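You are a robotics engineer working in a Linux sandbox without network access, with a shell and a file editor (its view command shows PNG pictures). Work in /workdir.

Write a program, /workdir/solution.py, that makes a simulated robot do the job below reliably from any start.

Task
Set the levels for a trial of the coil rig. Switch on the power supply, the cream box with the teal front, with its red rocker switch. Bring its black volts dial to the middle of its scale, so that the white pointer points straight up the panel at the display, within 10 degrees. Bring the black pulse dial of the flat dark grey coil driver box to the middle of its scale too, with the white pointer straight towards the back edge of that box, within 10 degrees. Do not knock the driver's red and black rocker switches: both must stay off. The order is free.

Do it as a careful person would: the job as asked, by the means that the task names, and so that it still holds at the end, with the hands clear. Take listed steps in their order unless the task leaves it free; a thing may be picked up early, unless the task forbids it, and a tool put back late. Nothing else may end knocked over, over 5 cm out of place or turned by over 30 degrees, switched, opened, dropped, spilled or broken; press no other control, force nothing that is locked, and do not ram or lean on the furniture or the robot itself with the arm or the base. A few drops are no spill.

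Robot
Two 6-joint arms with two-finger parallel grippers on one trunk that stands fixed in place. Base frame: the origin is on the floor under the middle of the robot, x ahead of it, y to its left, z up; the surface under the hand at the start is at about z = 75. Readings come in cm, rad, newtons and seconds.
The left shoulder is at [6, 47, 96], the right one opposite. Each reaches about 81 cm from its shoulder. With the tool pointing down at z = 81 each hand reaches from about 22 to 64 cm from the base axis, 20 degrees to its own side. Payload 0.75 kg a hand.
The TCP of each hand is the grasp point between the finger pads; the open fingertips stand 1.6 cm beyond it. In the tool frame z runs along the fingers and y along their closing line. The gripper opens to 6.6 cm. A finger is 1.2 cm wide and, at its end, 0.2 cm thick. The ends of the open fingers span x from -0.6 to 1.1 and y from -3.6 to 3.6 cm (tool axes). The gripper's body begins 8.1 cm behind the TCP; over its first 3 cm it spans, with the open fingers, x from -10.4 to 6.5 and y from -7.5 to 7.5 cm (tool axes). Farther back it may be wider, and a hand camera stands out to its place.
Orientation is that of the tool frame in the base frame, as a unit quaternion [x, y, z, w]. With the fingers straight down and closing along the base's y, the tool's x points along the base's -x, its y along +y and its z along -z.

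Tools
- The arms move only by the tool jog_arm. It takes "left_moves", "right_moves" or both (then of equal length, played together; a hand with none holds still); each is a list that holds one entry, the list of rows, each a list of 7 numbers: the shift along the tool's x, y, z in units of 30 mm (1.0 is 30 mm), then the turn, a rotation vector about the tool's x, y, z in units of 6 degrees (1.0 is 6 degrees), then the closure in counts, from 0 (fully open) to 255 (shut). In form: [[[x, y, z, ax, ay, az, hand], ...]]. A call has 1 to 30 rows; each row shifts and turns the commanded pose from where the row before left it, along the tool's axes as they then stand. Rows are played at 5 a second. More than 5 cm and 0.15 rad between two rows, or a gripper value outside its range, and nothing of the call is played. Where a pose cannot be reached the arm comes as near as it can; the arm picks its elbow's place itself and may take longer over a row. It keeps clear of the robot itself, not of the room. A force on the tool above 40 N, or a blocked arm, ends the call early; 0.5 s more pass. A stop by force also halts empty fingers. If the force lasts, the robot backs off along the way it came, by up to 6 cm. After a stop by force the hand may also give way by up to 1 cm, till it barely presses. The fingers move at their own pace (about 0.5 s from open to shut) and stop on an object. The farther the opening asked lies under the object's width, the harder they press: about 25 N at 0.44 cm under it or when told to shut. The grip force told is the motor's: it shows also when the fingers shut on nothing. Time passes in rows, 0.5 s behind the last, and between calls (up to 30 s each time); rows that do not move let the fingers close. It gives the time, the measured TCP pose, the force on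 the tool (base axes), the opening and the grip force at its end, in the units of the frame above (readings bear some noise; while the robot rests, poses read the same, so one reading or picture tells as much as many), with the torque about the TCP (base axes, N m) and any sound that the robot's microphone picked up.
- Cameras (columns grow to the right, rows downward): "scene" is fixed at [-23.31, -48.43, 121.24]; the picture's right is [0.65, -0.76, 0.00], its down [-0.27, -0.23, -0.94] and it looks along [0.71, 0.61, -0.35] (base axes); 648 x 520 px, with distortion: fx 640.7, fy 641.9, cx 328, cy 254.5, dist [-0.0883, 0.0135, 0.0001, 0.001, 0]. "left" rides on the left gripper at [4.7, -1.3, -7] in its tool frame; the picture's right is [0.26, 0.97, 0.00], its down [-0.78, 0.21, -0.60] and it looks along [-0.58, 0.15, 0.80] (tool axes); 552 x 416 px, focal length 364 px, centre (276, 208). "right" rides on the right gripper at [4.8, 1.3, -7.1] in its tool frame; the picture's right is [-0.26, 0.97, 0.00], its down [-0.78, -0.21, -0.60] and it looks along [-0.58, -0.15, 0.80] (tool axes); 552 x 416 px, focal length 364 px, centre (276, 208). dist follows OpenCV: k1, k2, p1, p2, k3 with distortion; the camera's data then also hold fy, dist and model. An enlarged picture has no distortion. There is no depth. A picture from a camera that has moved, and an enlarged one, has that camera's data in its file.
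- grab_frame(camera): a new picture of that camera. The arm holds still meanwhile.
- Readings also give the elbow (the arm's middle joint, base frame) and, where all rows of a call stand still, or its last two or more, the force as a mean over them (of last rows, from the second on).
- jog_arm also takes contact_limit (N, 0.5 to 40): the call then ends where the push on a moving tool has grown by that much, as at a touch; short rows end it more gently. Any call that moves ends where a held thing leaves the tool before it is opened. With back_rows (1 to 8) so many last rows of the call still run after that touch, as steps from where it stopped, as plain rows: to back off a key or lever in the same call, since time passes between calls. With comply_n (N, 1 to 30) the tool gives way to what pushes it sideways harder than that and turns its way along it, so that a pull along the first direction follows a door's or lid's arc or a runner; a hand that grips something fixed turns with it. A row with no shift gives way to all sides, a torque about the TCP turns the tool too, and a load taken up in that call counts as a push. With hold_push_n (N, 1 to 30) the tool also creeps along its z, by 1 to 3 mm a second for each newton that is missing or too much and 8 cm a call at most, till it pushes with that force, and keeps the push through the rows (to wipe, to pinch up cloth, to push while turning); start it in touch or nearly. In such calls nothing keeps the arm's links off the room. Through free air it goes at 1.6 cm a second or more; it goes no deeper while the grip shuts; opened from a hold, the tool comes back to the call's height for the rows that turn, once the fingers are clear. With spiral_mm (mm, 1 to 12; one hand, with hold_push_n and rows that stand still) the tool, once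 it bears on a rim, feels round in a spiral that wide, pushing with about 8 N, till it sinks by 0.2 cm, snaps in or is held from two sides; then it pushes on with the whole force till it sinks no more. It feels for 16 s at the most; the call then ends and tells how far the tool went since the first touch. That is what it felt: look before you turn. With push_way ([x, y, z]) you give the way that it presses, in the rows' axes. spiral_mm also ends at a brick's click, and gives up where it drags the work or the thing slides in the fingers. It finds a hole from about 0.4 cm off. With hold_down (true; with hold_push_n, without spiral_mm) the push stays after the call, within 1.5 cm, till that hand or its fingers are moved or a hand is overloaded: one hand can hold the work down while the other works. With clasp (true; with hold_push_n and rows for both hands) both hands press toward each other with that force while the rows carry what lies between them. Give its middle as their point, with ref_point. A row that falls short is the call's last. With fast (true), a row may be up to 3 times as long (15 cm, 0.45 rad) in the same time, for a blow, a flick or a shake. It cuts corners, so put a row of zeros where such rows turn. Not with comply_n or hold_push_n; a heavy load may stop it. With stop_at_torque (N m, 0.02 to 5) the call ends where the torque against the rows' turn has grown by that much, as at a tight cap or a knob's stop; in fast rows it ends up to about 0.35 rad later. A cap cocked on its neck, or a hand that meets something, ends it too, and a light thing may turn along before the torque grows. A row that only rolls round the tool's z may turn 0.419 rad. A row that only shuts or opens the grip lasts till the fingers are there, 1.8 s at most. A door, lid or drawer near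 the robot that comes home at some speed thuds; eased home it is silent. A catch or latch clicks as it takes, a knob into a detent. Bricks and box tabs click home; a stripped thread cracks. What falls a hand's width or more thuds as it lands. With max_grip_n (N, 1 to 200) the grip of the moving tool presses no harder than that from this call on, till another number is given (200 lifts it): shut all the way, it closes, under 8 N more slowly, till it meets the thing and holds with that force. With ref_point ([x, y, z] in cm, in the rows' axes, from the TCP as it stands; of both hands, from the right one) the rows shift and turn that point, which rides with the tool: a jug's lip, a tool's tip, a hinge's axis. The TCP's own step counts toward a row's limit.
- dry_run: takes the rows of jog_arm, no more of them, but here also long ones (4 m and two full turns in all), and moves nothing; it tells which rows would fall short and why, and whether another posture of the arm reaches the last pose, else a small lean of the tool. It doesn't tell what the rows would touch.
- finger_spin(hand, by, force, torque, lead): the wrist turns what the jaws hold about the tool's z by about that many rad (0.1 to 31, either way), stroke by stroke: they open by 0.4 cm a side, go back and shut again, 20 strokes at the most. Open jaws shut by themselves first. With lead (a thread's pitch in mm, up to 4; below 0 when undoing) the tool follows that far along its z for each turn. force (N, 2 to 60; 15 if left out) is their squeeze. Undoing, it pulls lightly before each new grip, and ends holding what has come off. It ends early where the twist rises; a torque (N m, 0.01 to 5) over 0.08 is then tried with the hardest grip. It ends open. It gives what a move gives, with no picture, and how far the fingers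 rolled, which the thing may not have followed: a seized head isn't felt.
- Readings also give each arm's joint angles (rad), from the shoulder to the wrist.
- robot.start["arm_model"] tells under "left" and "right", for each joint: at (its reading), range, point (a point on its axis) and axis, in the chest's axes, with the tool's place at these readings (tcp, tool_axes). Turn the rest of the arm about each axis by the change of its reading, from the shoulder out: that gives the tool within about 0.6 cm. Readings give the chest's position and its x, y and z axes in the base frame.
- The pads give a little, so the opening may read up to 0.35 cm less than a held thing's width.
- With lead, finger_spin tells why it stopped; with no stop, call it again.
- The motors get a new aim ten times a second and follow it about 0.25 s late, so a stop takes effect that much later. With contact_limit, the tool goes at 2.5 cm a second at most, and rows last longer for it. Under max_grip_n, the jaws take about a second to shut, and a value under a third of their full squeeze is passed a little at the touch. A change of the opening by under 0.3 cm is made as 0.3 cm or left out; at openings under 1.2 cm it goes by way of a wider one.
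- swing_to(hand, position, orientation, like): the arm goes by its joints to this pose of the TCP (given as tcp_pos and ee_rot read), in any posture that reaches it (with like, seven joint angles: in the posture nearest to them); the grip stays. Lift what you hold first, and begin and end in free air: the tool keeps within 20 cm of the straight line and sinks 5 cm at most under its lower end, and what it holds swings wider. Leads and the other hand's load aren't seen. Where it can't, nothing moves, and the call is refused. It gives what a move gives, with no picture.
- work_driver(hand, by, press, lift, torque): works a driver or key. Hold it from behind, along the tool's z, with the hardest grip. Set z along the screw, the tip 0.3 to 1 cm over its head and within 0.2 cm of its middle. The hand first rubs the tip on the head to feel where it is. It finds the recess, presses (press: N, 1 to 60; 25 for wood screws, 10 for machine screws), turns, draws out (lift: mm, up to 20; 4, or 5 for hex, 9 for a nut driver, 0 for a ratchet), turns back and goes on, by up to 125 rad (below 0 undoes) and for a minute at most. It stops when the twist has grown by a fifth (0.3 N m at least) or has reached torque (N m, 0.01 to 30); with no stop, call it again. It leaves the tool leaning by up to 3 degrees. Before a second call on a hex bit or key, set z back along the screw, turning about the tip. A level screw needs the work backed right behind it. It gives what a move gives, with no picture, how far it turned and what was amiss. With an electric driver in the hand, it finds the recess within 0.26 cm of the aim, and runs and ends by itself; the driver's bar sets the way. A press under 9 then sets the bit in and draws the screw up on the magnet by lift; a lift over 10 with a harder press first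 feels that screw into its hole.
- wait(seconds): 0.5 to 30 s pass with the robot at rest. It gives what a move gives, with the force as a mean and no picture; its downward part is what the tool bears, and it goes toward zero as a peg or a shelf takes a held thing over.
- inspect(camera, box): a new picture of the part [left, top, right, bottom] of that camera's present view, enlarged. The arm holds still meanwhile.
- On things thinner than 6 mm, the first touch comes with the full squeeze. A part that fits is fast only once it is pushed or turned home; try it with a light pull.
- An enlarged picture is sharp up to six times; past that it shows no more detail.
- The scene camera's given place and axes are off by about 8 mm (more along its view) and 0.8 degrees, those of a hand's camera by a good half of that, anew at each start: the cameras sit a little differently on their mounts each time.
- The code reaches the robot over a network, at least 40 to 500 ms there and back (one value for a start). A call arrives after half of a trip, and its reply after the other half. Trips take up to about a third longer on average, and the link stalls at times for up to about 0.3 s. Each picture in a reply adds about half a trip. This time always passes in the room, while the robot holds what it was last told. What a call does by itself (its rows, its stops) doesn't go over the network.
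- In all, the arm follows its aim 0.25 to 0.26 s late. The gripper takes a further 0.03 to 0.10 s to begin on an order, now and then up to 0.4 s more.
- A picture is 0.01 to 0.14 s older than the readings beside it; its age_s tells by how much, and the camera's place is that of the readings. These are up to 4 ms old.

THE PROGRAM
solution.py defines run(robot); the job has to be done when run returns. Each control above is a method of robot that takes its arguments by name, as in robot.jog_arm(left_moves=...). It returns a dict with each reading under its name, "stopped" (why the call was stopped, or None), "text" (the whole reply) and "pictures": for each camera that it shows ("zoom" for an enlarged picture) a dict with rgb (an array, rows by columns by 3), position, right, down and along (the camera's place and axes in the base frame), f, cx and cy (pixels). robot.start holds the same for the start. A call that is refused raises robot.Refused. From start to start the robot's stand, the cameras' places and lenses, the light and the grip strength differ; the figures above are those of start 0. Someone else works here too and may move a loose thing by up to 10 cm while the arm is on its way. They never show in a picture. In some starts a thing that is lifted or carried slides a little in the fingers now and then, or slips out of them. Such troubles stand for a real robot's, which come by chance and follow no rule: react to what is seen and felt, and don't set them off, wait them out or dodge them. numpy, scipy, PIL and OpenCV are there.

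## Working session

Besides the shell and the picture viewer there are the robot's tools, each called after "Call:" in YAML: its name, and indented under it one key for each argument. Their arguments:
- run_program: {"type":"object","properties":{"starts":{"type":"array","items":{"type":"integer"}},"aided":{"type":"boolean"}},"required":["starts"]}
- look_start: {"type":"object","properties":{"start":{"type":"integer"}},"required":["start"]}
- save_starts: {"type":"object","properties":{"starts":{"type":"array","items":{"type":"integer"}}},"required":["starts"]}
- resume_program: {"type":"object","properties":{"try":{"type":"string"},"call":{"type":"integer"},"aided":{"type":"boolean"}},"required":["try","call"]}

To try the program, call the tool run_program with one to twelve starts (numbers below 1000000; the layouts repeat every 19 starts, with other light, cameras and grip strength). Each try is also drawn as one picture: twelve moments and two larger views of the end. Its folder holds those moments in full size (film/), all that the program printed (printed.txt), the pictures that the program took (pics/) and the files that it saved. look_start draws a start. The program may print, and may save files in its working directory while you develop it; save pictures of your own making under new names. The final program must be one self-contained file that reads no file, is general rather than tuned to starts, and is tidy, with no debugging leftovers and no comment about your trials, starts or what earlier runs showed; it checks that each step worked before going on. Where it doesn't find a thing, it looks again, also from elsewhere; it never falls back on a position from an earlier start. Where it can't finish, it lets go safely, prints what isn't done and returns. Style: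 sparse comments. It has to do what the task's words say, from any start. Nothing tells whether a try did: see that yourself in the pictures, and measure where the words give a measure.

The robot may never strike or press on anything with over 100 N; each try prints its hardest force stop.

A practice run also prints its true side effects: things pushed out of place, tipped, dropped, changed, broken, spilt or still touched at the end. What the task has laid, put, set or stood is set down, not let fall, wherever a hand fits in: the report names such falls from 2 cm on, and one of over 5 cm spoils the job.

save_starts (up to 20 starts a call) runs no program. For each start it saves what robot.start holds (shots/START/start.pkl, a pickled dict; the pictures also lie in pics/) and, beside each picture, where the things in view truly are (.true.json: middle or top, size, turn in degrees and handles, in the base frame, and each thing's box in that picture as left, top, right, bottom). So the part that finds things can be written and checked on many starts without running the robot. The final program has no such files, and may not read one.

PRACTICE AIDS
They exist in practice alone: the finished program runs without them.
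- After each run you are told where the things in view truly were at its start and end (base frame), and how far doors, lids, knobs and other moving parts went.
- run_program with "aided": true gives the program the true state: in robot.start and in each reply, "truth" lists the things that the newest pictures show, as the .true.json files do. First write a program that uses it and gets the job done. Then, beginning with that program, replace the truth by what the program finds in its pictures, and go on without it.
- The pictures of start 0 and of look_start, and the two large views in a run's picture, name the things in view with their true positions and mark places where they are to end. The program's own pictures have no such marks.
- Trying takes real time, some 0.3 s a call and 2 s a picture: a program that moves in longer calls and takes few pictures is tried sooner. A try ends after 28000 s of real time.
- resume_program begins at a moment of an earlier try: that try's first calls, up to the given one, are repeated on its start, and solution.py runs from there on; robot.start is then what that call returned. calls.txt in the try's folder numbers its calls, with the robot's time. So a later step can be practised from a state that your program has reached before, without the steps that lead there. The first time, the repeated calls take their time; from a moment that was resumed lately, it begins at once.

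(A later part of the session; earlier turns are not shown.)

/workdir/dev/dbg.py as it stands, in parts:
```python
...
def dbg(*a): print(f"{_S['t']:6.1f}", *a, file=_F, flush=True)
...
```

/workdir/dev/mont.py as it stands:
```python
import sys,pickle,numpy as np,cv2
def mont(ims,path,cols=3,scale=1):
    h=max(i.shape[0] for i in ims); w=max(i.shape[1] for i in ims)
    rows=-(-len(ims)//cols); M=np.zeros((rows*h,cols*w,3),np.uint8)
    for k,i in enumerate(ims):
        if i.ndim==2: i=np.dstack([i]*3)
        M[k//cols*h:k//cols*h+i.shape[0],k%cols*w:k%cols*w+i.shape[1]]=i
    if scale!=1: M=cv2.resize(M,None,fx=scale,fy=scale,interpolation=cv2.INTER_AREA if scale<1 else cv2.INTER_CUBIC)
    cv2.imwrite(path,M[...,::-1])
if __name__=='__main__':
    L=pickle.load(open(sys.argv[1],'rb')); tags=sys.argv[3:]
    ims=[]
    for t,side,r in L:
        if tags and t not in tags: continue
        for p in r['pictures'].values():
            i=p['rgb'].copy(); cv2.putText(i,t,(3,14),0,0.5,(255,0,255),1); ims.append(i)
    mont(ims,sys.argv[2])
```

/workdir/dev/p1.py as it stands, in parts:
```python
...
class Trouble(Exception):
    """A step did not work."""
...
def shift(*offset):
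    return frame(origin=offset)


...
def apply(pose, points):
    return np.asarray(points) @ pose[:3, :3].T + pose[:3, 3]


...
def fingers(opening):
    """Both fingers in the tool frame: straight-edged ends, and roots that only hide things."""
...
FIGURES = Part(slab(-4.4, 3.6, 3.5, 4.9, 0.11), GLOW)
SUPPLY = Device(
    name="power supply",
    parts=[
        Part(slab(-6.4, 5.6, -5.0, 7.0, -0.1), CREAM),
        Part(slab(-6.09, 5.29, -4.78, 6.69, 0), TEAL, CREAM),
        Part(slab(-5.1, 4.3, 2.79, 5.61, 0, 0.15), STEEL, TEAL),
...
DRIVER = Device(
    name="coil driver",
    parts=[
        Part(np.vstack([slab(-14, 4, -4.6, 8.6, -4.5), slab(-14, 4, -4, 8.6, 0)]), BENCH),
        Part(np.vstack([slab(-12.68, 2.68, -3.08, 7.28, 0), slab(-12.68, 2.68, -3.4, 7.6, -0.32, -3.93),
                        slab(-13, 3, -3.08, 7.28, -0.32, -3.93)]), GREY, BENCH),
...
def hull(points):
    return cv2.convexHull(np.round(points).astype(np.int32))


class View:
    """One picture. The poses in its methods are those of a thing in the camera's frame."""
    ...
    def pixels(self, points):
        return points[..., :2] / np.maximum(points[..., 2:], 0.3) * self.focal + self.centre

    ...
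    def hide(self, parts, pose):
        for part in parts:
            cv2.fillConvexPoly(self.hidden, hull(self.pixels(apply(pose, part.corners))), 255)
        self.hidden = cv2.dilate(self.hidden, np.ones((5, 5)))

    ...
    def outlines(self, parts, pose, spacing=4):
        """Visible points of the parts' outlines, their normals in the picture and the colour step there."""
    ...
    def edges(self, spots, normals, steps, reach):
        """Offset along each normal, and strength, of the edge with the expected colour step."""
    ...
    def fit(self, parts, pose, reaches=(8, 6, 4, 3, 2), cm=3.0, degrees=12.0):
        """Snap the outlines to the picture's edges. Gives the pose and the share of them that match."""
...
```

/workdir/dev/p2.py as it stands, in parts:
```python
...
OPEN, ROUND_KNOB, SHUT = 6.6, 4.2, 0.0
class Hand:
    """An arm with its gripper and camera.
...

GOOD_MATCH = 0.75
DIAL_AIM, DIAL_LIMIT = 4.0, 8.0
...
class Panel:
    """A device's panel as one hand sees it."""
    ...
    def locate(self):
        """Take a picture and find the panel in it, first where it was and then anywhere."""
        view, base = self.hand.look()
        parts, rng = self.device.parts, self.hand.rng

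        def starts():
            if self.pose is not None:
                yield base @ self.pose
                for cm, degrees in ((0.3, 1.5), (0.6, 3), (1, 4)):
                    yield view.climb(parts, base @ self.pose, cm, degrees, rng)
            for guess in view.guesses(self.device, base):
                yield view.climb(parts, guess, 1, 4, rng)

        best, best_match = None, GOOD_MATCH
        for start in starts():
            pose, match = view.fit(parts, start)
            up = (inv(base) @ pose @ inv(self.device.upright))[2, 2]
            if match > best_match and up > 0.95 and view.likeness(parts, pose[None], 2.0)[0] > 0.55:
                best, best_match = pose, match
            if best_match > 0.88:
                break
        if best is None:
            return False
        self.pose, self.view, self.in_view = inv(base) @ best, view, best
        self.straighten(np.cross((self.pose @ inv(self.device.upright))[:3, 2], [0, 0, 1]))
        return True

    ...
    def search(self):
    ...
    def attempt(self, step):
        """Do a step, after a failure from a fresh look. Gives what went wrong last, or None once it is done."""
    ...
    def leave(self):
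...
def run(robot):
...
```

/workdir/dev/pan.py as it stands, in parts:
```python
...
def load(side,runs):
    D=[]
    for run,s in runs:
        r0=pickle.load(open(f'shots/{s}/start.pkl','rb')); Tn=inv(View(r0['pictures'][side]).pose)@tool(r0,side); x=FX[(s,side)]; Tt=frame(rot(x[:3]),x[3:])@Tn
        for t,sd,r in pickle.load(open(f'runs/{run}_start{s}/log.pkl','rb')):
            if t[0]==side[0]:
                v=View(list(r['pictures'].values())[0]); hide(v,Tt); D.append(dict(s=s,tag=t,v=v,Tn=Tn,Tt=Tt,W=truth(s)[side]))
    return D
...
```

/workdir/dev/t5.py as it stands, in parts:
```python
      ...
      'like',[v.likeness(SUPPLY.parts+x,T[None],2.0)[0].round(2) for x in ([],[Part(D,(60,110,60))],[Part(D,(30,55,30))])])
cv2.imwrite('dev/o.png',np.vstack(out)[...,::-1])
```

```bash
cd /workdir; grep -E "TROUBLE|FAILED" runs/008_*/dbg.txt | cut -c1-120; grep -h " stroke" runs/008_*/dbg.txt | awk '{$1="";print}' | sort | uniq -c; export OMP_NUM_THREADS=1; cat > dev/t7.py <<'EOF'
import re,glob,sys,pickle,numpy as np
exec(open('dev/p1.py').read()); exec(open('dev/p2.py').read())
np.set_printoptions(precision=2,suppress=True,linewidth=200)
for d in sorted(glob.glob(sys.argv[1])):
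    T=open(d+'/dbg.txt').read().split('\n'); side='r'; Q={'r':[],'l':[]}; miss=[]; big=0; prev=None; pushes=0; mode=None; yaw=None
    for l in T:
        if 'calibrated left' in l: side='l'
        m=re.search(r'q (\S+) like (\S+)',l)
        if m: Q[side].append([float(m[1]),float(m[2])]); 
        m=re.search(r'locate \d+ \[.*?\] (\S+) \[',l)
        if m and side=='l': yaw=m[1]
        m=re.search(r'err \[(.*?)\]',l)
        if m: prev=norm(np.array(m[1].split(),float)); big=max(big,prev)
        if re.search(r'opening \d+ 0.0 -> [12]',l): miss.append(prev)
    L=pickle.load(open(d+'/log.pkl','rb')); l=L[-1]; v=View(l['pic']); v.hide(fingers(l['width']),l['mount'])
    area=cv2.fillConvexPoly(np.zeros_like(v.hidden), hull(v.pixels(apply(l['T'], FIGURES.corners))), 1); r,g,b=v.rgb[(area>0)&(v.hidden==0)].T
    print(d[9:].ljust(11),'min q,like r',np.min(Q['r'],0),'l',np.min(Q['l'],0),'grip miss',np.array(miss),'max err %.2f'%big,'yaw',yaw,'glow %.0f %.0f'%(np.mean(g-(r+b)/2),np.percentile(g,90)))
EOF
python dev/t7.py 'runs/008_*'; python dev/t7.py 'runs/007_*' | cut -c1-150
```

```text
runs/008_start19004/dbg.txt:  54.7   TROUBLE ("it is beyond the left arm's joint range",)
runs/008_start19004/dbg.txt:  75.4   TROUBLE ("it is beyond the left arm's joint range",)
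runs/008_start19004/dbg.txt:  98.6   TROUBLE ("it is beyond the left arm's joint range",)
runs/008_start19007/dbg.txt:  89.6   TROUBLE ("it is beyond the left arm's joint range",)
runs/008_start19015/dbg.txt:  61.0   TROUBLE ("it is beyond the left arm's joint range",)
runs/008_start19015/dbg.txt:  82.1   TROUBLE ("it is beyond the left arm's joint range",)
runs/008_start19015/dbg.txt: 103.9   TROUBLE ("it is beyond the left arm's joint range",)
      7  stroke (np.float64(-22.0), np.float64(25.0))
     12  stroke (np.float64(-22.0), np.float64(30.0))
      8  stroke (np.float64(-35.0), np.float64(35.0))
start19000  min q,like r [0.87 0.84] l [0.99 0.82] grip miss [0.21 0.1  0.13] max err 0.97 yaw -0.5 glow 30 255
start19002  min q,like r [0.86 0.84] l [0.99 0.8 ] grip miss [0.1  0.21 0.13] max err 1.25 yaw 0.4 glow 29 255
start19004  min q,like r [0.88 0.83] l [0.97 0.78] grip miss [0.16 0.12 0.15 0.21] max err 0.99 yaw 0.1 glow 30 253
start19007  min q,like r [0.87 0.83] l [0.99 0.81] grip miss [0.17 0.18 0.1  0.08] max err 1.10 yaw 0.1 glow 31 255
start19009  min q,like r [0.87 0.81] l [0.99 0.81] grip miss [0.05 0.24 0.16] max err 0.92 yaw -0.6 glow 31 255
start19014  min q,like r [0.9  0.82] l [0.99 0.8 ] grip miss [0.21 0.25 0.19] max err 1.03 yaw 0.1 glow 29 249
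start19015  min q,like r [0.86 0.84] l [0.98 0.81] grip miss [0.2  0.22 0.2  0.09] max err 0.85 yaw 0.1 glow 31 255
start19016  min q,like r [0.84 0.82] l [0.99 0.8 ] grip miss [0.16 0.2  0.2 ] max err 1.02 yaw -0.1 glow 30 255
start1019   min q,like r [0.9  0.81] l [0.98 0.79] grip miss [0.09 0.09 0.09] max err 0.57 yaw None glow 29 251
start10781  min q,like r [0.85 0.81] l [0.98 0.82] grip miss [0.17 0.11 0.18] max err 1.02 yaw None glow 30 254
start11893  min q,like r [0.86 0.84] l [0.99 0.79] grip miss [0.13 0.19 0.21] max err 0.83 yaw None glow 31 255
start12964  min q,like r [0.87 0.8 ] l [0.98 0.8 ] grip miss [0.15 0.15 0.19] max err 1.05 yaw None glow 31 245
start2043   min q,like r [0.88 0.82] l [0.97 0.78] grip miss [0.11 0.15 0.15] max err 1.05 yaw None glow 33 253
start3057   min q,like r [0.83 0.79] l [0.97 0.78] grip miss [0.2  0.15 0.13] max err 0.66 yaw None glow 30 255
start4111   min q,like r [0.87 0.72] l [0.98 0.83] grip miss [0.13 0.25 0.06 0.22] max err 0.99 yaw None glow 32 255
start5230   min q,like r [0.93 0.86] l [0.98 0.8 ] grip miss [0.08 0.1  0.11] max err 1.21 yaw None glow 31 255
start6302   min q,like r [0.87 0.79] l [0.99 0.8 ] grip miss [0.05 0.2  0.15 0.18] max err 0.89 yaw None glow 24 211
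start7421   min q,like r [0.84 0.83] l [0.97 0.79] grip miss [0.15 0.06 0.19] max err 1.25 yaw None glow 34 253
start8555   min q,like r [0.85 0.83] l [0.99 0.8 ] grip miss [0.2  0.08 0.18] max err 0.97 yaw None glow 29 254
start9677   min q,like r [0.91 0.83] l [0.98 0.79] grip miss [0.06 0.16 0.05] max err 0.75 yaw None glow 31 255
```

```bash
cd /workdir; export OMP_NUM_THREADS=1 OPENBLAS_NUM_THREADS=1; cat > dev/t8.py <<'EOF'
import glob,sys,pickle,numpy as np
sys.path.insert(0,'dev')
from mont import mont
exec(open('dev/p1.py').read()); exec(open('dev/p2.py').read())
R=[]
for f in sorted(glob.glob('runs/00[678]_*/log.pkl')):
    for l in pickle.load(open(f,'rb')):
        if l.get('ok') and l['dev']==DRIVER.name:
            v=View(l['pic']); v.hide(fingers(l['width']),l['mount']); T,q=v.fit(DRIVER.parts,l['T'],(2,)); R.append((q,f,l['n'],v,T))
R.sort(key=lambda r:r[0]); print(np.percentile([r[0] for r in R],[0,5,25,50,75]).round(2),[(round(r[0],2),r[1][9:-8],r[2]) for r in R[:4]])
ims=[]
for q,f,n,v,T in R[:4]:
    im=np.uint8(v.rgb).copy(); p,nn,st=v.outlines(DRIVER.parts,T); s=v.pixels(apply(T,p)); o,k=v.edges(s,nn,st,2)
    for (x,y),a,b in zip(s,o,k): cv2.circle(im,(int(round(x)),int(round(y))),1,(0,255,0) if b>1.5 and abs(a)<1.2 else (255,0,255),-1)
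    ims.append(im)
mont(ims,'dev/o.png',2,1.0)
EOF
python dev/t8.py
```

```text
[0.83 0.86 0.91 0.95 0.96] [(np.float64(0.83), 'start3057', 13), (np.float64(0.84), 'start19016', 13), (np.float64(0.84), 'start7421', 11), (np.float64(0.85), 'start8555', 11)]
```

View /workdir/dev/o.png

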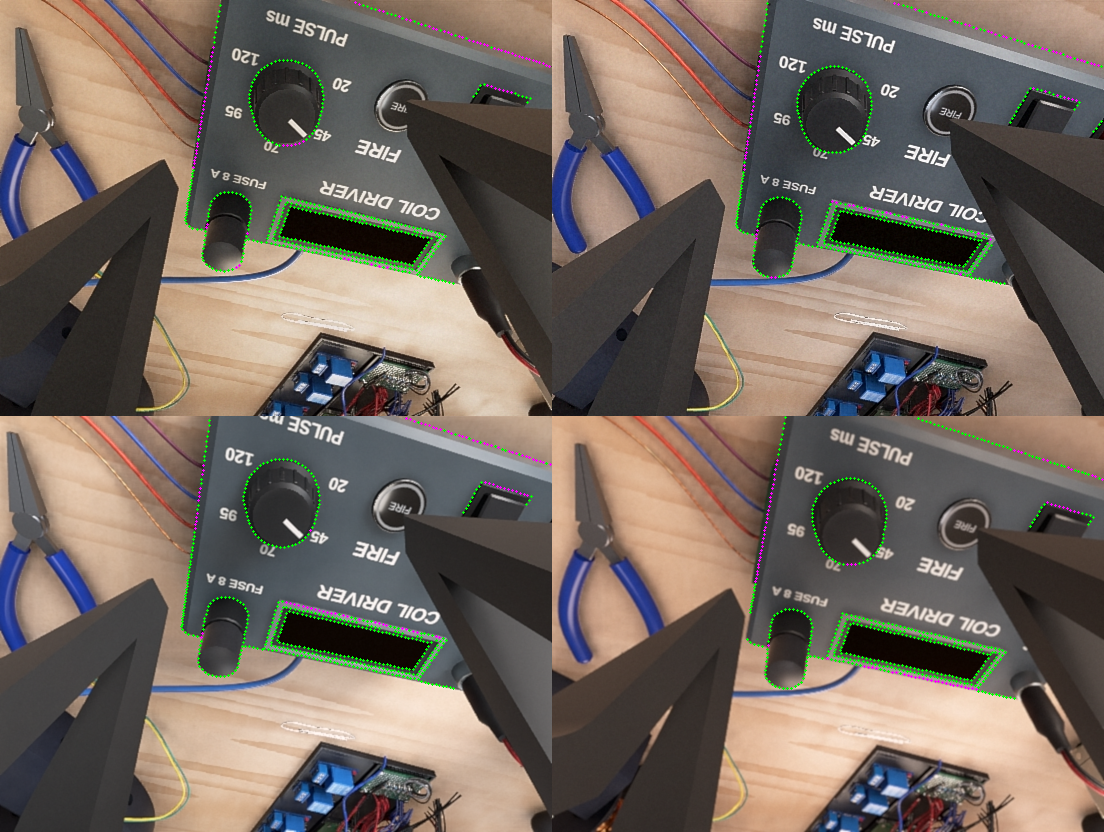

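```bash
cd /workdir; sed -i 's/^GOOD_MATCH = 0.75/GOOD_MATCH, SURE_MATCH = 0.7, 0.85/; s/if best_match > 0.88:/if best_match > SURE_MATCH:/' dev/p2.py; cat > dev/inject.py <<'EOF'

_C = {}
def _once(key, n=1):
    _C[key] = _C.get(key, 0) + 1
    return _C[key] == n
_search = Panel.search
def search(p):
    _search(p)
    if _once('moved' + p.device.name):
        dbg('INJECT moved'); p.pose = (shift(-3, 8, 0) if p.device.lean else shift(-6, -7, 0)) @ p.pose
Panel.search = search
_locate = Panel.locate
def locate(p):
    if _once('blind' + p.device.name): dbg('INJECT blind'); return False
    return _locate(p)
Panel.locate = locate
_open = Hand.set_opening
def set_opening(h, w):
    _open(h, w)
    if w == SHUT and h.width > 1 and _once('grip' + h.side): dbg('INJECT grip'); raise Trouble('injected')
Hand.set_opening = set_opening
_pp = Panel.press_place
def press_place(p, out):
    if out == -0.9: _C['short'] = 1; dbg('INJECT short press'); return _pp(p, 0.9)
    return _pp(p, out if 'short' in _C else max(out, 0.9))
Panel.press_place = press_place
_fit = View.fit
def fit(v, parts, pose, *a):
    pose, q = _fit(v, parts, pose, *a)
    if len(parts) == 4:
        _C['cal'] = _C.get('cal', 0) + 1
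        if (_C['cal'] - 1) // 16 in (0, 2): q = 0
    return pose, q
View.fit = fit
EOF
cat dev/p1.py dev/p2.py dev/dbg.py dev/inject.py > solution.py
```

```text
(no output)
```

Call:
run_program:
  starts: [38,45]
  aided: true

```text
start 38: the program ran to its end; ended at 281 s after 148 calls; force stops 0; side effects: none; picture: runs/009_start38/film.png
truly, at the start (base frame, cm): supply power switch middle [46.1, 10.1, 78.0], turned to 8.0 degrees (shut 8.0, open -8.0); volts dial middle [45.6, 5.6, 80.5], turned to -100.0 degrees (shut -120.0, open 120.0); pulse dial middle [44.4, -24.0, 80.5], turned to -60.0 degrees (shut -120.0, open 120.0); arm switch middle [43.5, -12.8, 80.0], turned to 8.0 degrees (shut 8.0, open -8.0); auto switch middle [43.5, -16.2, 80.0], turned to 8.0 degrees (shut 8.0, open -8.0); fire button middle [43.5, -19.7, 79.7], slid to -0.0 (shut 0.0, open 0.2); driver power plug middle [50.3, -12.6, 81.7], turned -90.0 degrees; fuse carrier middle [50.1, -25.0, 81.3], turned -90.0 degrees; coil driver middle [46.5, -19.0, 78.1], turned -90.0 degrees; power lead middle [47.0, -6.2, 78.8]; power lead middle [46.8, -5.1, 78.6]; banana plug middle [44.8, 1.3, 77.0], turned -90.0 degrees; sensor circuit board middle [43.0, 17.5, 75.8], turned -90.0 degrees; banana plug middle [44.8, 3.2, 77.0], turned -90.0 degrees; soldering iron middle [50.4, 25.5, 79.0], turned -90.0 degrees; bench power supply middle [52.9, 6.0, 81.2], turned -90.0 degrees
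truly, at the end (base frame, cm): supply power switch middle [46.1, 10.0, 78.0], turned to -8.0 degrees (shut 8.0, open -8.0); volts dial middle [45.6, 5.4, 80.5], turned to 0.3 degrees (shut -120.0, open 120.0); pulse dial middle [44.4, -24.1, 80.5], turned to -0.1 degrees (shut -120.0, open 120.0); arm switch middle [43.4, -12.9, 80.0], turned to 8.0 degrees (shut 8.0, open -8.0); auto switch middle [43.5, -16.3, 80.0], turned to 8.0 degrees (shut 8.0, open -8.0); fire button middle [43.5, -19.8, 79.7], slid to -0.0 (shut 0.0, open 0.2); fuse carrier middle [50.2, -25.0, 81.3], turned -90.0 degrees; heat dial middle [50.5, 35.8, 83.4], turned to -60.0 degrees (shut -120.0, open 120.0); soldering iron middle [50.4, 25.5, 79.0], turned -90.0 degrees; soldering iron cord middle [41.1, 37.5, 75.7]; soldering station heater switch middle [50.3, 41.2, 82.9], turned to 8.0 degrees (shut 8.0, open -8.0); coil driver middle [46.5, -19.1, 78.1], turned -90.0 degrees; sensor circuit board middle [43.0, 17.5, 75.8], turned -90.0 degrees; soldering station power switch middle [47.6, 40.8, 78.6], turned to 8.0 degrees (shut 8.0, open -8.0); driver power plug middle [50.3, -12.6, 81.7], turned -90.0 degrees; soldering iron rest middle [52.5, 25.5, 77.5], turned -90.0 degrees
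truly, parts that move: supply power switch turns from 8 (shut) to -8 (open) degrees: 8 at the start, -8 to 8 on the way, -8 at the end; volts dial turns from -120 (shut) to 120 (open) degrees: -100 at the start, -100.4 to 1 on the way, 0.3 at the end; pulse dial turns from -120 (shut) to 120 (open) degrees: -60 at the start, -60 to -0.1 on the way, -0.1 at the end; arm switch turns from 8 (shut) to -8 (open) degrees: 8 at the start, 8 to 8 on the way, 8 at the end; auto switch turns from 8 (shut) to -8 (open) degrees: 8 at the start, 8 to 8 on the way, 8 at the end; fire button slides from 0 (shut) to 2 (open) mm: -0 at the start, -0 to -0 on the way, -0 at the end; pliers handle turns from 0 (shut) to 30 (open) degrees: 0 at the start, 0 to 0 on the way, 0 at the end; heat dial turns from -120 (shut) to 120 (open) degrees: -60 at the start, -60 to -60 on the way, -60 at the end
Both dials are centred and the supply is on.

start 45: the program ran to its end; ended at 280 s after 181 calls; force stops 0; side effects: none; picture: runs/009_start45/film.png
truly, at the start (base frame, cm): supply power switch middle [56.1, 10.1, 78.0], turned to 8.0 degrees (shut 8.0, open -8.0); volts dial middle [55.6, 5.6, 80.5], turned to -100.0 degrees (shut -120.0, open 120.0); pulse dial middle [54.4, -24.0, 80.5], turned to -60.0 degrees (shut -120.0, open 120.0); arm switch middle [53.5, -12.8, 80.0], turned to 8.0 degrees (shut 8.0, open -8.0); auto switch middle [53.5, -16.2, 80.0], turned to 8.0 degrees (shut 8.0, open -8.0); sensor circuit board middle [53.0, 17.5, 75.8], turned -90.0 degrees; soldering iron middle [60.4, 25.5, 79.0], turned -90.0 degrees; fire button middle [53.5, -19.7, 79.7], slid to -0.0 (shut 0.0, open 0.2); soldering iron cord middle [51.1, 37.5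, 75.7]; heat dial middle [60.5, 35.8, 83.4], turned to -60.0 degrees (shut -120.0, open 120.0); banana plug middle [54.8, 3.2, 77.0], turned -90.0 degrees; spare steel ball middle [61.0, 19.0, 75.9], turned -90.0 degrees; brass ball middle [61.0, 16.0, 75.9], turned -90.0 degrees; banana plug middle [54.8, 1.3, 77.0], turned -90.0 degrees; power lead middle [57.0, -6.1, 78.8]; driver power plug middle [60.3, -12.6, 81.7], turned -90.0 degrees
truly, at the end (base frame, cm): supply power switch middle [56.0, 9.8, 78.0], turned to -8.0 degrees (shut 8.0, open -8.0); volts dial middle [55.6, 5.3, 80.5], turned to -0.6 degrees (shut -120.0, open 120.0); pulse dial middle [54.4, -24.0, 80.5], turned to -0.6 degrees (shut -120.0, open 120.0); arm switch middle [53.4, -12.8, 80.0], turned to 8.0 degrees (shut 8.0, open -8.0); auto switch middle [53.5, -16.2, 80.0], turned to 8.0 degrees (shut 8.0, open -8.0); fire button middle [53.5, -19.7, 79.7], slid to -0.0 (shut 0.0, open 0.2); soldering iron cord middle [51.1, 37.5, 75.7]; soldering iron middle [60.4, 25.5, 79.0], turned -90.0 degrees; sensor circuit board middle [53.0, 17.5, 75.8], turned -90.0 degrees; fuse carrier middle [60.1, -25.0, 81.3], turned -90.0 degrees; coil driver middle [56.5, -19.0, 78.1], turned -90.0 degrees; driver power plug middle [60.3, -12.6, 81.7], turned -90.0 degrees; spare steel ball middle [61.0, 19.0, 75.9], turned -90.0 degrees; soldering iron rest middle [62.5, 25.5, 77.5], turned -90.0 degrees; soldering station middle [63.4, 37.5, 78.7], turned -90.0 degrees; brass ball middle [61.0, 16.0, 75.9], turned -90.0 degrees
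truly, parts that move: supply power switch turns from 8 (shut) to -8 (open) degrees: 8 at the start, -8 to 8 on the way, -8 at the end; volts dial turns from -120 (shut) to 120 (open) degrees: -100 at the start, -100 to -0.6 on the way, -0.6 at the end; pulse dial turns from -120 (shut) to 120 (open) degrees: -60 at the start, -60.2 to -0.6 on the way, -0.6 at the end; arm switch turns from 8 (shut) to -8 (open) degrees: 8 at the start, 8 to 8 on the way, 8 at the end; auto switch turns from 8 (shut) to -8 (open) degrees: 8 at the start, 8 to 8 on the way, 8 at the end; fire button slides from 0 (shut) to 2 (open) mm: -0 at the start, -0 to -0 on the way, -0 at the end; heat dial turns from -120 (shut) to 120 (open) degrees: -60 at the start, -60 to -60 on the way, -60 at the end; pliers handle turns from 0 (shut) to 30 (open) degrees: 0 at the start, 0 to 0 on the way, 0 at the end
Both dials are centred and the supply is on.
```

```bash
cd /workdir; for s in 38 45; do grep -E "TROUBLE|FAILED|INJECT|is_on|calibrated" runs/009_start$s/dbg.txt | cut -c1-90; echo; done; sed -n '/^# -* working a panel/,$p' dev/p2.py
```

```text
   3.3 calibrated right [-0.07 -0.21  0.05]
   6.7 INJECT blind
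   8.8 INJECT moved
  15.5  LOCATE FAILED 8 coil driver
  15.5   TROUBLE ('the coil driver was lost from sight',)
  49.9 INJECT grip
  49.9   TROUBLE ('injected',)
 113.8 calibrated left [ 0.09  0.05 -0.65]
 118.5 INJECT blind
 120.8 INJECT moved
 150.7 INJECT grip
 150.7   TROUBLE ('injected',)
 220.8  is_on False
 232.0 INJECT short press
 239.4  is_on False
 239.4   TROUBLE ('the display stays dark',)
 254.8  is_on False
 270.8  is_on True

   3.1 calibrated right [-0.29 -0.28 -0.78]
   5.9 INJECT blind
   7.7 INJECT moved
  15.2  LOCATE FAILED 8 coil driver
  15.2   TROUBLE ('the coil driver was lost from sight',)
  46.6 INJECT grip
  46.6   TROUBLE ('injected',)
 100.4 calibrated left [ 0.2   0.2  -0.16]
 104.2 INJECT blind
 106.1 INJECT moved
 139.3 INJECT grip
 139.3   TROUBLE ('injected',)
 155.8   TROUBLE ("it is beyond the left arm's joint range",)
 178.3   TROUBLE ("it is beyond the left arm's joint range",)
 202.3   TROUBLE ("it is beyond the left arm's joint range",)
 227.8  is_on False
 236.9 INJECT short press
 243.1  is_on False
 243.1   TROUBLE ('the display stays dark',)
 256.7  is_on False
 270.3  is_on True

# ---------------------------------------------------------------- working a panel

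GOOD_MATCH, SURE_MATCH = 0.7, 0.85
DIAL_AIM, DIAL_LIMIT = 4.0, 8.0
HOVER = 4.5
# Points of the fingers in the tool frame: where they hold a knob, and the edge that presses a rocker.
PINCH = np.array([0.25, 0.0, 1.0])
FINGER_EDGE = np.array([-0.2, 0.0, 1.8])


class Panel:
    """A device's panel as one hand sees it."""

    def __init__(self, hand, device):
        self.hand, self.device = hand, device
        self.pose = self.view = self.in_view = None

    def locate(self):
        """Take a picture and find the panel in it, first where it was and then anywhere."""
        view, base = self.hand.look()
        parts, rng = self.device.parts, self.hand.rng

        def starts():
            if self.pose is not None:
                yield base @ self.pose
                for cm, degrees in ((0.3, 1.5), (0.6, 3), (1, 4)):
                    yield view.climb(parts, base @ self.pose, cm, degrees, rng)
            for guess in view.guesses(self.device, base):
                yield view.climb(parts, guess, 1, 4, rng)

        best, best_match = None, GOOD_MATCH
        for start in starts():
            pose, match = view.fit(parts, start)
            up = (inv(base) @ pose @ inv(self.device.upright))[2, 2]
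            if match > best_match and up > 0.95 and view.likeness(parts, pose[None], 2.0)[0] > 0.55:
                best, best_match = pose, match
            if best_match > SURE_MATCH:
                break
        if best is None:
            return False
        self.pose, self.view, self.in_view = inv(base) @ best, view, best
        self.straighten(np.cross((self.pose @ inv(self.device.upright))[:3, 2], [0, 0, 1]))
        return True

    def straighten(self, vector):
        """Correct the tool's attitude, and what was seen from it, by a rotation vector."""
        about = shift(*self.hand.pose[:3, 3])
        self.pose = about @ frame(rot(vector)) @ inv(about) @ self.pose
        self.hand.skew = rot(vector) @ self.hand.skew

    def search(self):
        self.hand.skew = np.eye(3)
        for ahead, out, up in ((0, 0, 0), (0, -8, 0), (0, 8, 0), (6, 0, 4), (-5, 0, 4), (3, -16, 4), (3, 16, 4)):
            place = shift(ahead, out * self.hand.sign, up) @ self.device.lookout
            if self.hand.reaches(place):
                self.hand.go(place, within=1.5)
                if self.locate():
                    return
        raise Trouble(f"the {self.device.name} was not found")

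    def hover(self, place, within=0.6):
        """Bring the tool to a place given in the panel's frame and see the panel from there."""
        for _ in range(4):
            self.hand.go(self.pose @ place, within)
            if not self.locate():
                break
            off = gap(self.hand.pose, self.pose @ place)
            if norm(off[:3]) < within + 0.4 and norm(off[3:]) < np.radians(3):
                return
        raise Trouble(f"the {self.device.name} was lost from sight")

    def grip_place(self, roll=0.0, back=0.0):
        lean = np.radians(self.device.lean)
        height = 0.45 + 0.5 * np.sin(lean) + (FINGERTIP[2] - PINCH[2]) * np.cos(lean)
        return turn("z", -roll) @ shift(0, 0, height) @ facing(self.device.lean) @ shift(*-PINCH) @ shift(0, 0, -back)

    def press_place(self, out):
        """The fingers' edge stands so far out from the upper half of the red rocker."""
        return shift(*self.device.rocker) @ shift(0, 0.8, out) @ facing(self.device.lean) @ shift(*-FINGER_EDGE)

    def approach(self):
        """Find the panel and close in on it. Its seeming drift on the way tells the error in the tool's heading."""
        hand = self.hand
        if hand.mount is None:
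            hand.calibrate()
        self.search()
        self.hover(self.grip_place(back=12), within=1.0)
        far_tool, far_panel = hand.pose, self.pose
        self.hover(self.grip_place(back=HOVER))
        went = complex(*gap(far_tool, hand.pose)[:2])
        drift = complex(*gap(far_panel, self.pose)[:2])
        if abs(went) > 4 and abs(drift) < 0.25 * abs(went):
            self.straighten([0, 0, np.angle(went / (went - drift))])

    def read_dial(self):
        for back in (HOVER, 6, 8):
            self.hover(self.grip_place(back=back))
            angle = self.view.pointer(self.in_view)
            if angle is not None:
                return angle
        raise Trouble(f"the pointer on the {self.device.name} cannot be read")

    def stroke(self):
        """How far the hand can roll either way about the knob, with some reach to spare."""
        def in_reach(roll):
            return all(self.hand.reaches(self.pose @ self.grip_place(1.1 * roll, back)) for back in (-1.5, 6))

        low, high = (next(filter(in_reach, np.linspace(limit, 0, 7)), 0) for limit in self.device.stroke)
        if low == high:
            raise Trouble(f"the {self.device.name} is out of reach")
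        return low, high

    def twist(self, begin, end):
        """Pinch the knob at one roll of the hand and turn it, clockwise, to another."""
        hand = self.hand
        # The motors' error changes with the posture, so the panel is sighted at both ends of the stroke.
        self.hover(self.grip_place(end, HOVER))
        at_end = self.pose
        self.hover(self.grip_place(begin, HOVER))
        at_begin = self.pose
        if norm(gap(at_begin, at_end)[:3]) > 2.0:
            return
        hand.opening = ROUND_KNOB
        hand.go(at_begin @ self.grip_place(begin, 2.5), within=0.3, cm=1.0, blocked=1.5)
        hand.go(at_begin @ self.grip_place(begin), within=0.22, cm=0.8, blocked=0.9)
        hand.set_opening(SHUT)
        if not 1.8 < hand.width < 3.1:
            raise Trouble("the fingers missed the knob")
        shares = np.linspace(0, 1, int(abs(end - begin) / 4) + 2)[1:]
        hand.follow([blend(at_begin, at_end, s) @ self.grip_place(begin + (end - begin) * s) for s in shares])
        self.pose = at_end
        hand.set_opening(ROUND_KNOB)
        hand.go(at_end @ self.grip_place(end, HOVER), within=1.0, cm=1.0)
        hand.set_opening(OPEN)

    def centre_dial(self):
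        angle = self.read_dial()
        for _ in range(8):
            if abs(angle) < DIAL_AIM:
                return
            low, high = self.stroke()
            need = abs(angle) / (high - low)
            ends = np.array([low, high]) * need / np.ceil(need)
            self.twist(*(ends if angle < 0 else ends[::-1]))
            angle = self.read_dial()
        if abs(angle) > DIAL_LIMIT:
            raise Trouble(f"its pointer is {abs(angle):.0f} degrees off")

    def is_on(self):
        self.hover(self.grip_place(back=HOVER))
        return self.view.glows(FIGURES, self.in_view)

    def switch_on(self):
        if self.is_on():
            return
        hand = self.hand
        self.hover(self.press_place(3.0))
        hand.set_opening(SHUT)
        hand.go(self.pose @ self.press_place(1.0), within=0.25, cm=1.0, blocked=1.2)
        for out in (0.0, -0.3, -0.6, -0.9):
            if "click" in hand.follow(line(hand.pose, self.pose @ self.press_place(out), 0.4))["text"]:
                break
        hand.go(self.pose @ self.press_place(3.0), within=1.0, cm=1.0)
        hand.set_opening(OPEN)
        if not self.is_on():
            raise Trouble("the display stays dark")

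    def attempt(self, step):
        """Do a step, after a failure from a fresh look. Gives what went wrong last, or None once it is done."""
        for _ in range(4):
            try:
                if self.pose is None:
                    self.approach()
                step()
                return None
            except Trouble as trouble:
                fault, self.pose = trouble, None
                with suppress(Trouble):
                    self.hand.back_off()
        return fault

    def leave(self):
        for _ in range(2):
            try:
                self.hand.back_off()
                self.hand.park()
                return None
            except Trouble as trouble:
                fault = trouble
        return fault


def run(robot):
    driver = Panel(Hand(robot, "right"), DRIVER)
    supply = Panel(Hand(robot, "left"), SUPPLY)
    steps = [
        ("centring the pulse dial", driver.attempt(driver.centre_dial)),
        ("parking the right hand", driver.leave()),
        ("centring the volts dial", supply.attempt(supply.centre_dial)),
        ("switching on the supply", supply.attempt(supply.switch_on)),
        ("checking the volts dial", supply.attempt(supply.centre_dial)),
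        ("parking the left hand", supply.leave()),
    ]
    undone = [f"Not done: {step} ({fault})." for step, fault in steps if fault]
    print("\n".join(undone) or "Both dials are centred and the supply is on.")
```

```bash
cd /workdir; python - <<'EOF'
s=open('dev/p2.py').read()
i=s.index('def run(robot):')
s=s[:i]+'''def run(robot):
    driver = Panel(Hand(robot, "right"), DRIVER)
    supply = Panel(Hand(robot, "left"), SUPPLY)
    faults = {}
    faults["centring the pulse dial"] = driver.attempt(driver.centre_dial)
    faults["parking the right hand"] = driver.leave()
    faults["centring the volts dial"] = supply.attempt(supply.centre_dial)
    faults["switching on the supply"] = supply.attempt(supply.switch_on)
    # The hand has worked beside the volts dial, so that is checked once more.
    faults["centring the volts dial"] = supply.attempt(supply.centre_dial)
    faults["parking the left hand"] = supply.leave()
    undone = [f"Not done: {step} ({fault})." for step, fault in faults.items() if fault]
    print("\\n".join(undone) or "Both dials are centred and the supply is on.")
'''
open('dev/p2.py','w').write(s)
EOF
cat dev/p1.py dev/p2.py > solution.py; python - <<'EOF'
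import re,ast
s=open('/workdir/solution.py').read(); t=ast.parse(s)
names=set()
for n in ast.walk(t):
    if isinstance(n,(ast.FunctionDef,ast.ClassDef)): names.add(n.name)
    if isinstance(n,ast.Name) and isinstance(n.ctx,ast.Store): names.add(n.id)
    if isinstance(n,ast.alias): names.add(n.asname or n.name)
print('used once:',[n for n in names if len(re.findall(r'\b'+n+r'\b',s))<2])
print(len(s.split('\n')),'lines, longest',max(map(len,s.split('\n'))), 'open(' in s, 'truth' in s, 'dbg' in s)
print('\n'.join(l for l in s.split('\n') if '#' in l))
EOF
md5sum solution.py
```

```text
used once: ['run']
695 lines, longest 119 False False False
# ---------------------------------------------------------------- geometry
# ---------------------------------------------------------------- shapes of the things
# A convex solid. Its outline is fitted if the colour around it is given. Later parts hide earlier ones.
# ---------------------------------------------------------------- seeing
# ---------------------------------------------------------------- moving
# How far each joint's aim has to lead it to overcome its friction.
# ---------------------------------------------------------------- working a panel
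# Points of the fingers in the tool frame: where they hold a knob, and the edge that presses a rocker.
        # The motors' error changes with the posture, so the panel is sighted at both ends of the stroke.
    # The hand has worked beside the volts dial, so that is checked once more.
4f4cb707ce5528fc120d751e315a3170  solution.py
```

Call:
run_program:
  starts: [570007,570020,570041,570060,570089,570104,570127,570142,570165,570187,570203,570226]

```text
start 570007: the program ran to its end; ended at 168 s after 108 calls; force stops 0; side effects: none; picture: runs/010_start570007/film.png
truly, at the start (base frame, cm): supply power switch middle [56.1, 10.1, 78.0], turned to 8.0 degrees (shut 8.0, open -8.0); volts dial middle [55.6, 5.6, 80.5], turned to -100.0 degrees (shut -120.0, open 120.0); pulse dial middle [54.4, -24.0, 80.5], turned to -60.0 degrees (shut -120.0, open 120.0); arm switch middle [53.5, -12.8, 80.0], turned to 8.0 degrees (shut 8.0, open -8.0); auto switch middle [53.5, -16.2, 80.0], turned to 8.0 degrees (shut 8.0, open -8.0); fire button middle [53.5, -19.7, 79.7], slid to -0.0 (shut 0.0, open 0.2); coil driver middle [56.5, -19.0, 78.1], turned -90.0 degrees; fuse carrier middle [60.1, -25.0, 81.3], turned -90.0 degrees; driver power plug middle [60.3, -12.6, 81.7], turned -90.0 degrees; power lead middle [57.0, -6.2, 78.8]; power lead middle [56.8, -5.1, 78.6]; banana plug middle [54.8, 1.3, 77.0], turned -90.0 degrees; sensor circuit board middle [53.0, 17.5, 75.8], turned -90.0 degrees; banana plug middle [54.8, 3.2, 77.0], turned -90.0 degrees; soldering iron middle [60.4, 25.5, 79.0], turned -90.0 degrees; pliers handle middle [64.4, -33.5, 75.5], turned to 0.0 degrees (shut 0.0, open 30.0)
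truly, at the end (base frame, cm): supply power switch middle [56.1, 10.0, 78.0], turned to -8.0 degrees (shut 8.0, open -8.0); volts dial middle [55.6, 5.5, 80.5], turned to -0.1 degrees (shut -120.0, open 120.0); pulse dial middle [54.4, -24.1, 80.5], turned to -0.1 degrees (shut -120.0, open 120.0); arm switch middle [53.5, -12.9, 80.0], turned to 8.0 degrees (shut 8.0, open -8.0); auto switch middle [53.5, -16.3, 80.0], turned to 8.0 degrees (shut 8.0, open -8.0); fire button middle [53.5, -19.8, 79.7], slid to -0.0 (shut 0.0, open 0.2); soldering iron cord middle [51.1, 37.5, 75.7]; soldering iron middle [60.4, 25.5, 79.0], turned -90.0 degrees; sensor circuit board middle [53.0, 17.5, 75.8], turned -90.0 degrees; fuse carrier middle [60.1, -25.0, 81.3], turned -90.0 degrees; coil driver middle [56.5, -19.0, 78.1], turned -90.0 degrees; driver power plug middle [60.3, -12.6, 81.7], turned -90.0 degrees; spare steel ball middle [61.0, 19.0, 75.9], turned -90.0 degrees; soldering iron rest middle [62.5, 25.5, 77.5], turned -90.0 degrees; brass ball middle [61.0, 16.0, 75.9], turned -90.0 degrees; power lead middle [57.0, -6.2, 78.8]
truly, parts that move: supply power switch turns from 8 (shut) to -8 (open) degrees: 8 at the start, -8 to 8 on the way, -8 at the end; volts dial turns from -120 (shut) to 120 (open) degrees: -100 at the start, -100 to -0.1 on the way, -0.1 at the end; pulse dial turns from -120 (shut) to 120 (open) degrees: -60 at the start, -60 to -0.1 on the way, -0.1 at the end; arm switch turns from 8 (shut) to -8 (open) degrees: 8 at the start, 8 to 8 on the way, 8 at the end; auto switch turns from 8 (shut) to -8 (open) degrees: 8 at the start, 8 to 8 on the way, 8 at the end; fire button slides from 0 (shut) to 2 (open) mm: -0 at the start, -0 to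 -0 on the way, -0 at the end; pliers handle turns from 0 (shut) to 30 (open) degrees: 0 at the start, 0 to 0 on the way, 0 at the end
Both dials are centred and the supply is on.

start 570020: the program ran to its end; ended at 153 s after 113 calls; force stops 0; side effects: none; picture: runs/010_start570020/film.png
truly, at the start (base frame, cm): supply power switch middle [56.1, 10.1, 78.0], turned to 8.0 degrees (shut 8.0, open -8.0); volts dial middle [55.6, 5.6, 80.5], turned to -100.0 degrees (shut -120.0, open 120.0); pulse dial middle [54.4, -24.0, 80.5], turned to -60.0 degrees (shut -120.0, open 120.0); arm switch middle [53.5, -12.8, 80.0], turned to 8.0 degrees (shut 8.0, open -8.0); auto switch middle [53.5, -16.2, 80.0], turned to 8.0 degrees (shut 8.0, open -8.0); sensor circuit board middle [53.0, 17.5, 75.8], turned -90.0 degrees; banana plug middle [54.8, 3.2, 77.0], turned -90.0 degrees; banana plug middle [54.8, 1.3, 77.0], turned -90.0 degrees; soldering iron middle [60.4, 25.5, 79.0], turned -90.0 degrees; bench power supply middle [62.9, 6.0, 81.2], turned -90.0 degrees; brass ball middle [61.0, 16.0, 75.9], turned -90.0 degrees; spare steel ball middle [61.0, 19.0, 75.9], turned -90.0 degrees; power lead middle [56.8, -5.1, 78.6]; ball tray middle [62.5, 17.5, 76.0], turned -90.0 degrees; power lead middle [57.0, -6.2, 78.8]; spare steel ball middle [64.0, 16.0, 75.9], turned -90.0 degrees
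truly, at the end (base frame, cm): supply power switch middle [56.1, 10.0, 78.0], turned to -8.0 degrees (shut 8.0, open -8.0); volts dial middle [55.6, 5.5, 80.5], turned to 0.3 degrees (shut -120.0, open 120.0); pulse dial middle [54.4, -24.0, 80.5], turned to -0.0 degrees (shut -120.0, open 120.0); arm switch middle [53.5, -12.8, 80.0], turned to 8.0 degrees (shut 8.0, open -8.0); auto switch middle [53.5, -16.2, 80.0], turned to 8.0 degrees (shut 8.0, open -8.0); fire button middle [53.5, -19.7, 79.7], slid to -0.0 (shut 0.0, open 0.2); soldering iron cord middle [51.1, 37.5, 75.7]; soldering iron middle [60.4, 25.5, 79.0], turned -90.0 degrees; fuse carrier middle [60.1, -25.0, 81.3], turned -90.0 degrees; heat dial middle [60.5, 35.8, 83.4], turned to -60.0 degrees (shut -120.0, open 120.0); sensor circuit board middle [53.0, 17.5, 75.8], turned -90.0 degrees; coil driver middle [56.5, -19.0, 78.1], turned -90.0 degrees; soldering station power switch middle [57.6, 40.8, 78.6], turned to 8.0 degrees (shut 8.0, open -8.0); driver power plug middle [60.3, -12.6, 81.7], turned -90.0 degrees; spare steel ball middle [61.0, 19.0, 75.9], turned -90.0 degrees; soldering iron rest middle [62.5, 25.5, 77.5], turned -90.0 degrees
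truly, parts that move: supply power switch turns from 8 (shut) to -8 (open) degrees: 8 at the start, -8 to 8 on the way, -8 at the end; volts dial turns from -120 (shut) to 120 (open) degrees: -100 at the start, -100.6 to 0.4 on the way, 0.3 at the end; pulse dial turns from -120 (shut) to 120 (open) degrees: -60 at the start, -60 to 0 on the way, -0 at the end; arm switch turns from 8 (shut) to -8 (open) degrees: 8 at the start, 8 to 8 on the way, 8 at the end; auto switch turns from 8 (shut) to -8 (open) degrees: 8 at the start, 8 to 8 on the way, 8 at the end; fire button slides from 0 (shut) to 2 (open) mm: -0 at the start, -0 to -0 on the way, -0 at the end; pliers handle turns from 0 (shut) to 30 (open) degrees: 0 at the start, 0 to 0 on the way, 0 at the end; heat dial turns from -120 (shut) to 120 (open) degrees: -60 at the start, -60 to -60 on the way, -60 at the end
Both dials are centred and the supply is on.

start 570041: the program ran to its end; ended at 123 s after 82 calls; force stops 0; side effects: none; picture: runs/010_start570041/film.png
truly, at the start (base frame, cm): supply power switch middle [46.1, 10.1, 78.0], turned to 8.0 degrees (shut 8.0, open -8.0); volts dial middle [45.6, 5.6, 80.5], turned to -100.0 degrees (shut -120.0, open 120.0); pulse dial middle [44.4, -24.0, 80.5], turned to -60.0 degrees (shut -120.0, open 120.0); arm switch middle [43.5, -12.8, 80.0], turned to 8.0 degrees (shut 8.0, open -8.0); auto switch middle [43.5, -16.2, 80.0], turned to 8.0 degrees (shut 8.0, open -8.0); fire button middle [43.5, -19.7, 79.7], slid to -0.0 (shut 0.0, open 0.2); driver power plug middle [50.3, -12.6, 81.7], turned -90.0 degrees; fuse carrier middle [50.1, -25.0, 81.3], turned -90.0 degrees; coil driver middle [46.5, -19.0, 78.1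], turned -90.0 degrees; power lead middle [47.0, -6.2, 78.8]; power lead middle [46.8, -5.1, 78.6]; soldering iron middle [50.4, 25.5, 79.0], turned -90.0 degrees; banana plug middle [44.8, 1.3, 77.0], turned -90.0 degrees; heat dial middle [50.5, 35.8, 83.4], turned to -60.0 degrees (shut -120.0, open 120.0); sensor circuit board middle [43.0, 17.5, 75.8], turned -90.0 degrees; banana plug middle [44.8, 3.2, 77.0], turned -90.0 degrees
truly, at the end (base frame, cm): supply power switch middle [46.1, 10.4, 78.0], turned to -8.0 degrees (shut 8.0, open -8.0); volts dial middle [45.5, 5.9, 80.5], turned to -0.1 degrees (shut -120.0, open 120.0); pulse dial middle [44.4, -24.0, 80.5], turned to 0.2 degrees (shut -120.0, open 120.0); arm switch middle [43.5, -12.8, 80.0], turned to 8.0 degrees (shut 8.0, open -8.0); auto switch middle [43.5, -16.2, 80.0], turned to 8.0 degrees (shut 8.0, open -8.0); heat dial middle [50.5, 35.8, 83.4], turned to -60.0 degrees (shut -120.0, open 120.0); fire button middle [43.5, -19.7, 79.7], slid to -0.0 (shut 0.0, open 0.2); fuse carrier middle [50.1, -25.0, 81.3], turned -90.0 degrees; soldering iron middle [50.4, 25.5, 79.0], turned -90.0 degrees; soldering iron cord middle [41.1, 37.5, 75.7]; coil driver middle [46.5, -19.0, 78.1], turned -90.0 degrees; sensor circuit board middle [43.0, 17.5, 75.8], turned -90.0 degrees; driver power plug middle [50.3, -12.6, 81.7], turned -90.0 degrees; soldering station middle [53.4, 37.5, 78.7], turned -90.0 degrees; soldering iron rest middle [52.5, 25.5, 77.5], turned -90.0 degrees; spare steel ball middle [51.0, 19.0, 75.9], turned -90.0 degrees
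truly, parts that move: supply power switch turns from 8 (shut) to -8 (open) degrees: 8 at the start, -8 to 8 on the way, -8 at the end; volts dial turns from -120 (shut) to 120 (open) degrees: -100 at the start, -100 to -0.1 on the way, -0.1 at the end; pulse dial turns from -120 (shut) to 120 (open) degrees: -60 at the start, -60 to 0.3 on the way, 0.2 at the end; arm switch turns from 8 (shut) to -8 (open) degrees: 8 at the start, 8 to 8 on the way, 8 at the end; auto switch turns from 8 (shut) to -8 (open) degrees: 8 at the start, 8 to 8 on the way, 8 at the end; fire button slides from 0 (shut) to 2 (open) mm: -0 at the start, -0 to -0 on the way, -0 at the end; heat dial turns from -120 (shut) to 120 (open) degrees: -60 at the start, -60 to -60 on the way, -60 at the end; pliers handle turns from 0 (shut) to 30 (open) degrees: 0 at the start, 0 to 0 on the way, 0 at the end
Both dials are centred and the supply is on.

start 570060: the program ran to its end; ended at 159 s after 87 calls; force stops 0; side effects: none; picture: runs/010_start570060/film.png
truly, at the start (base frame, cm): supply power switch middle [46.1, 10.1, 78.0], turned to 8.0 degrees (shut 8.0, open -8.0); volts dial middle [45.6, 5.6, 80.5], turned to -100.0 degrees (shut -120.0, open 120.0); pulse dial middle [44.4, -24.0, 80.5], turned to -60.0 degrees (shut -120.0, open 120.0); arm switch middle [43.5, -12.8, 80.0], turned to 8.0 degrees (shut 8.0, open -8.0); auto switch middle [43.5, -16.2, 80.0], turned to 8.0 degrees (shut 8.0, open -8.0); fire button middle [43.5, -19.7, 79.7], slid to -0.0 (shut 0.0, open 0.2); driver power plug middle [50.3, -12.6, 81.7], turned -90.0 degrees; fuse carrier middle [50.1, -25.0, 81.3], turned -90.0 degrees; coil driver middle [46.5, -19.0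, 78.1], turned -90.0 degrees; power lead middle [47.0, -6.2, 78.8]; sensor circuit board middle [43.0, 17.5, 75.8], turned -90.0 degrees; soldering iron middle [50.4, 25.5, 79.0], turned -90.0 degrees; power lead middle [46.8, -5.1, 78.6]; bench power supply middle [52.9, 6.0, 81.2], turned -90.0 degrees; brass ball middle [51.0, 16.0, 75.9], turned -90.0 degrees; spare steel ball middle [51.0, 19.0, 75.9], turned -90.0 degrees
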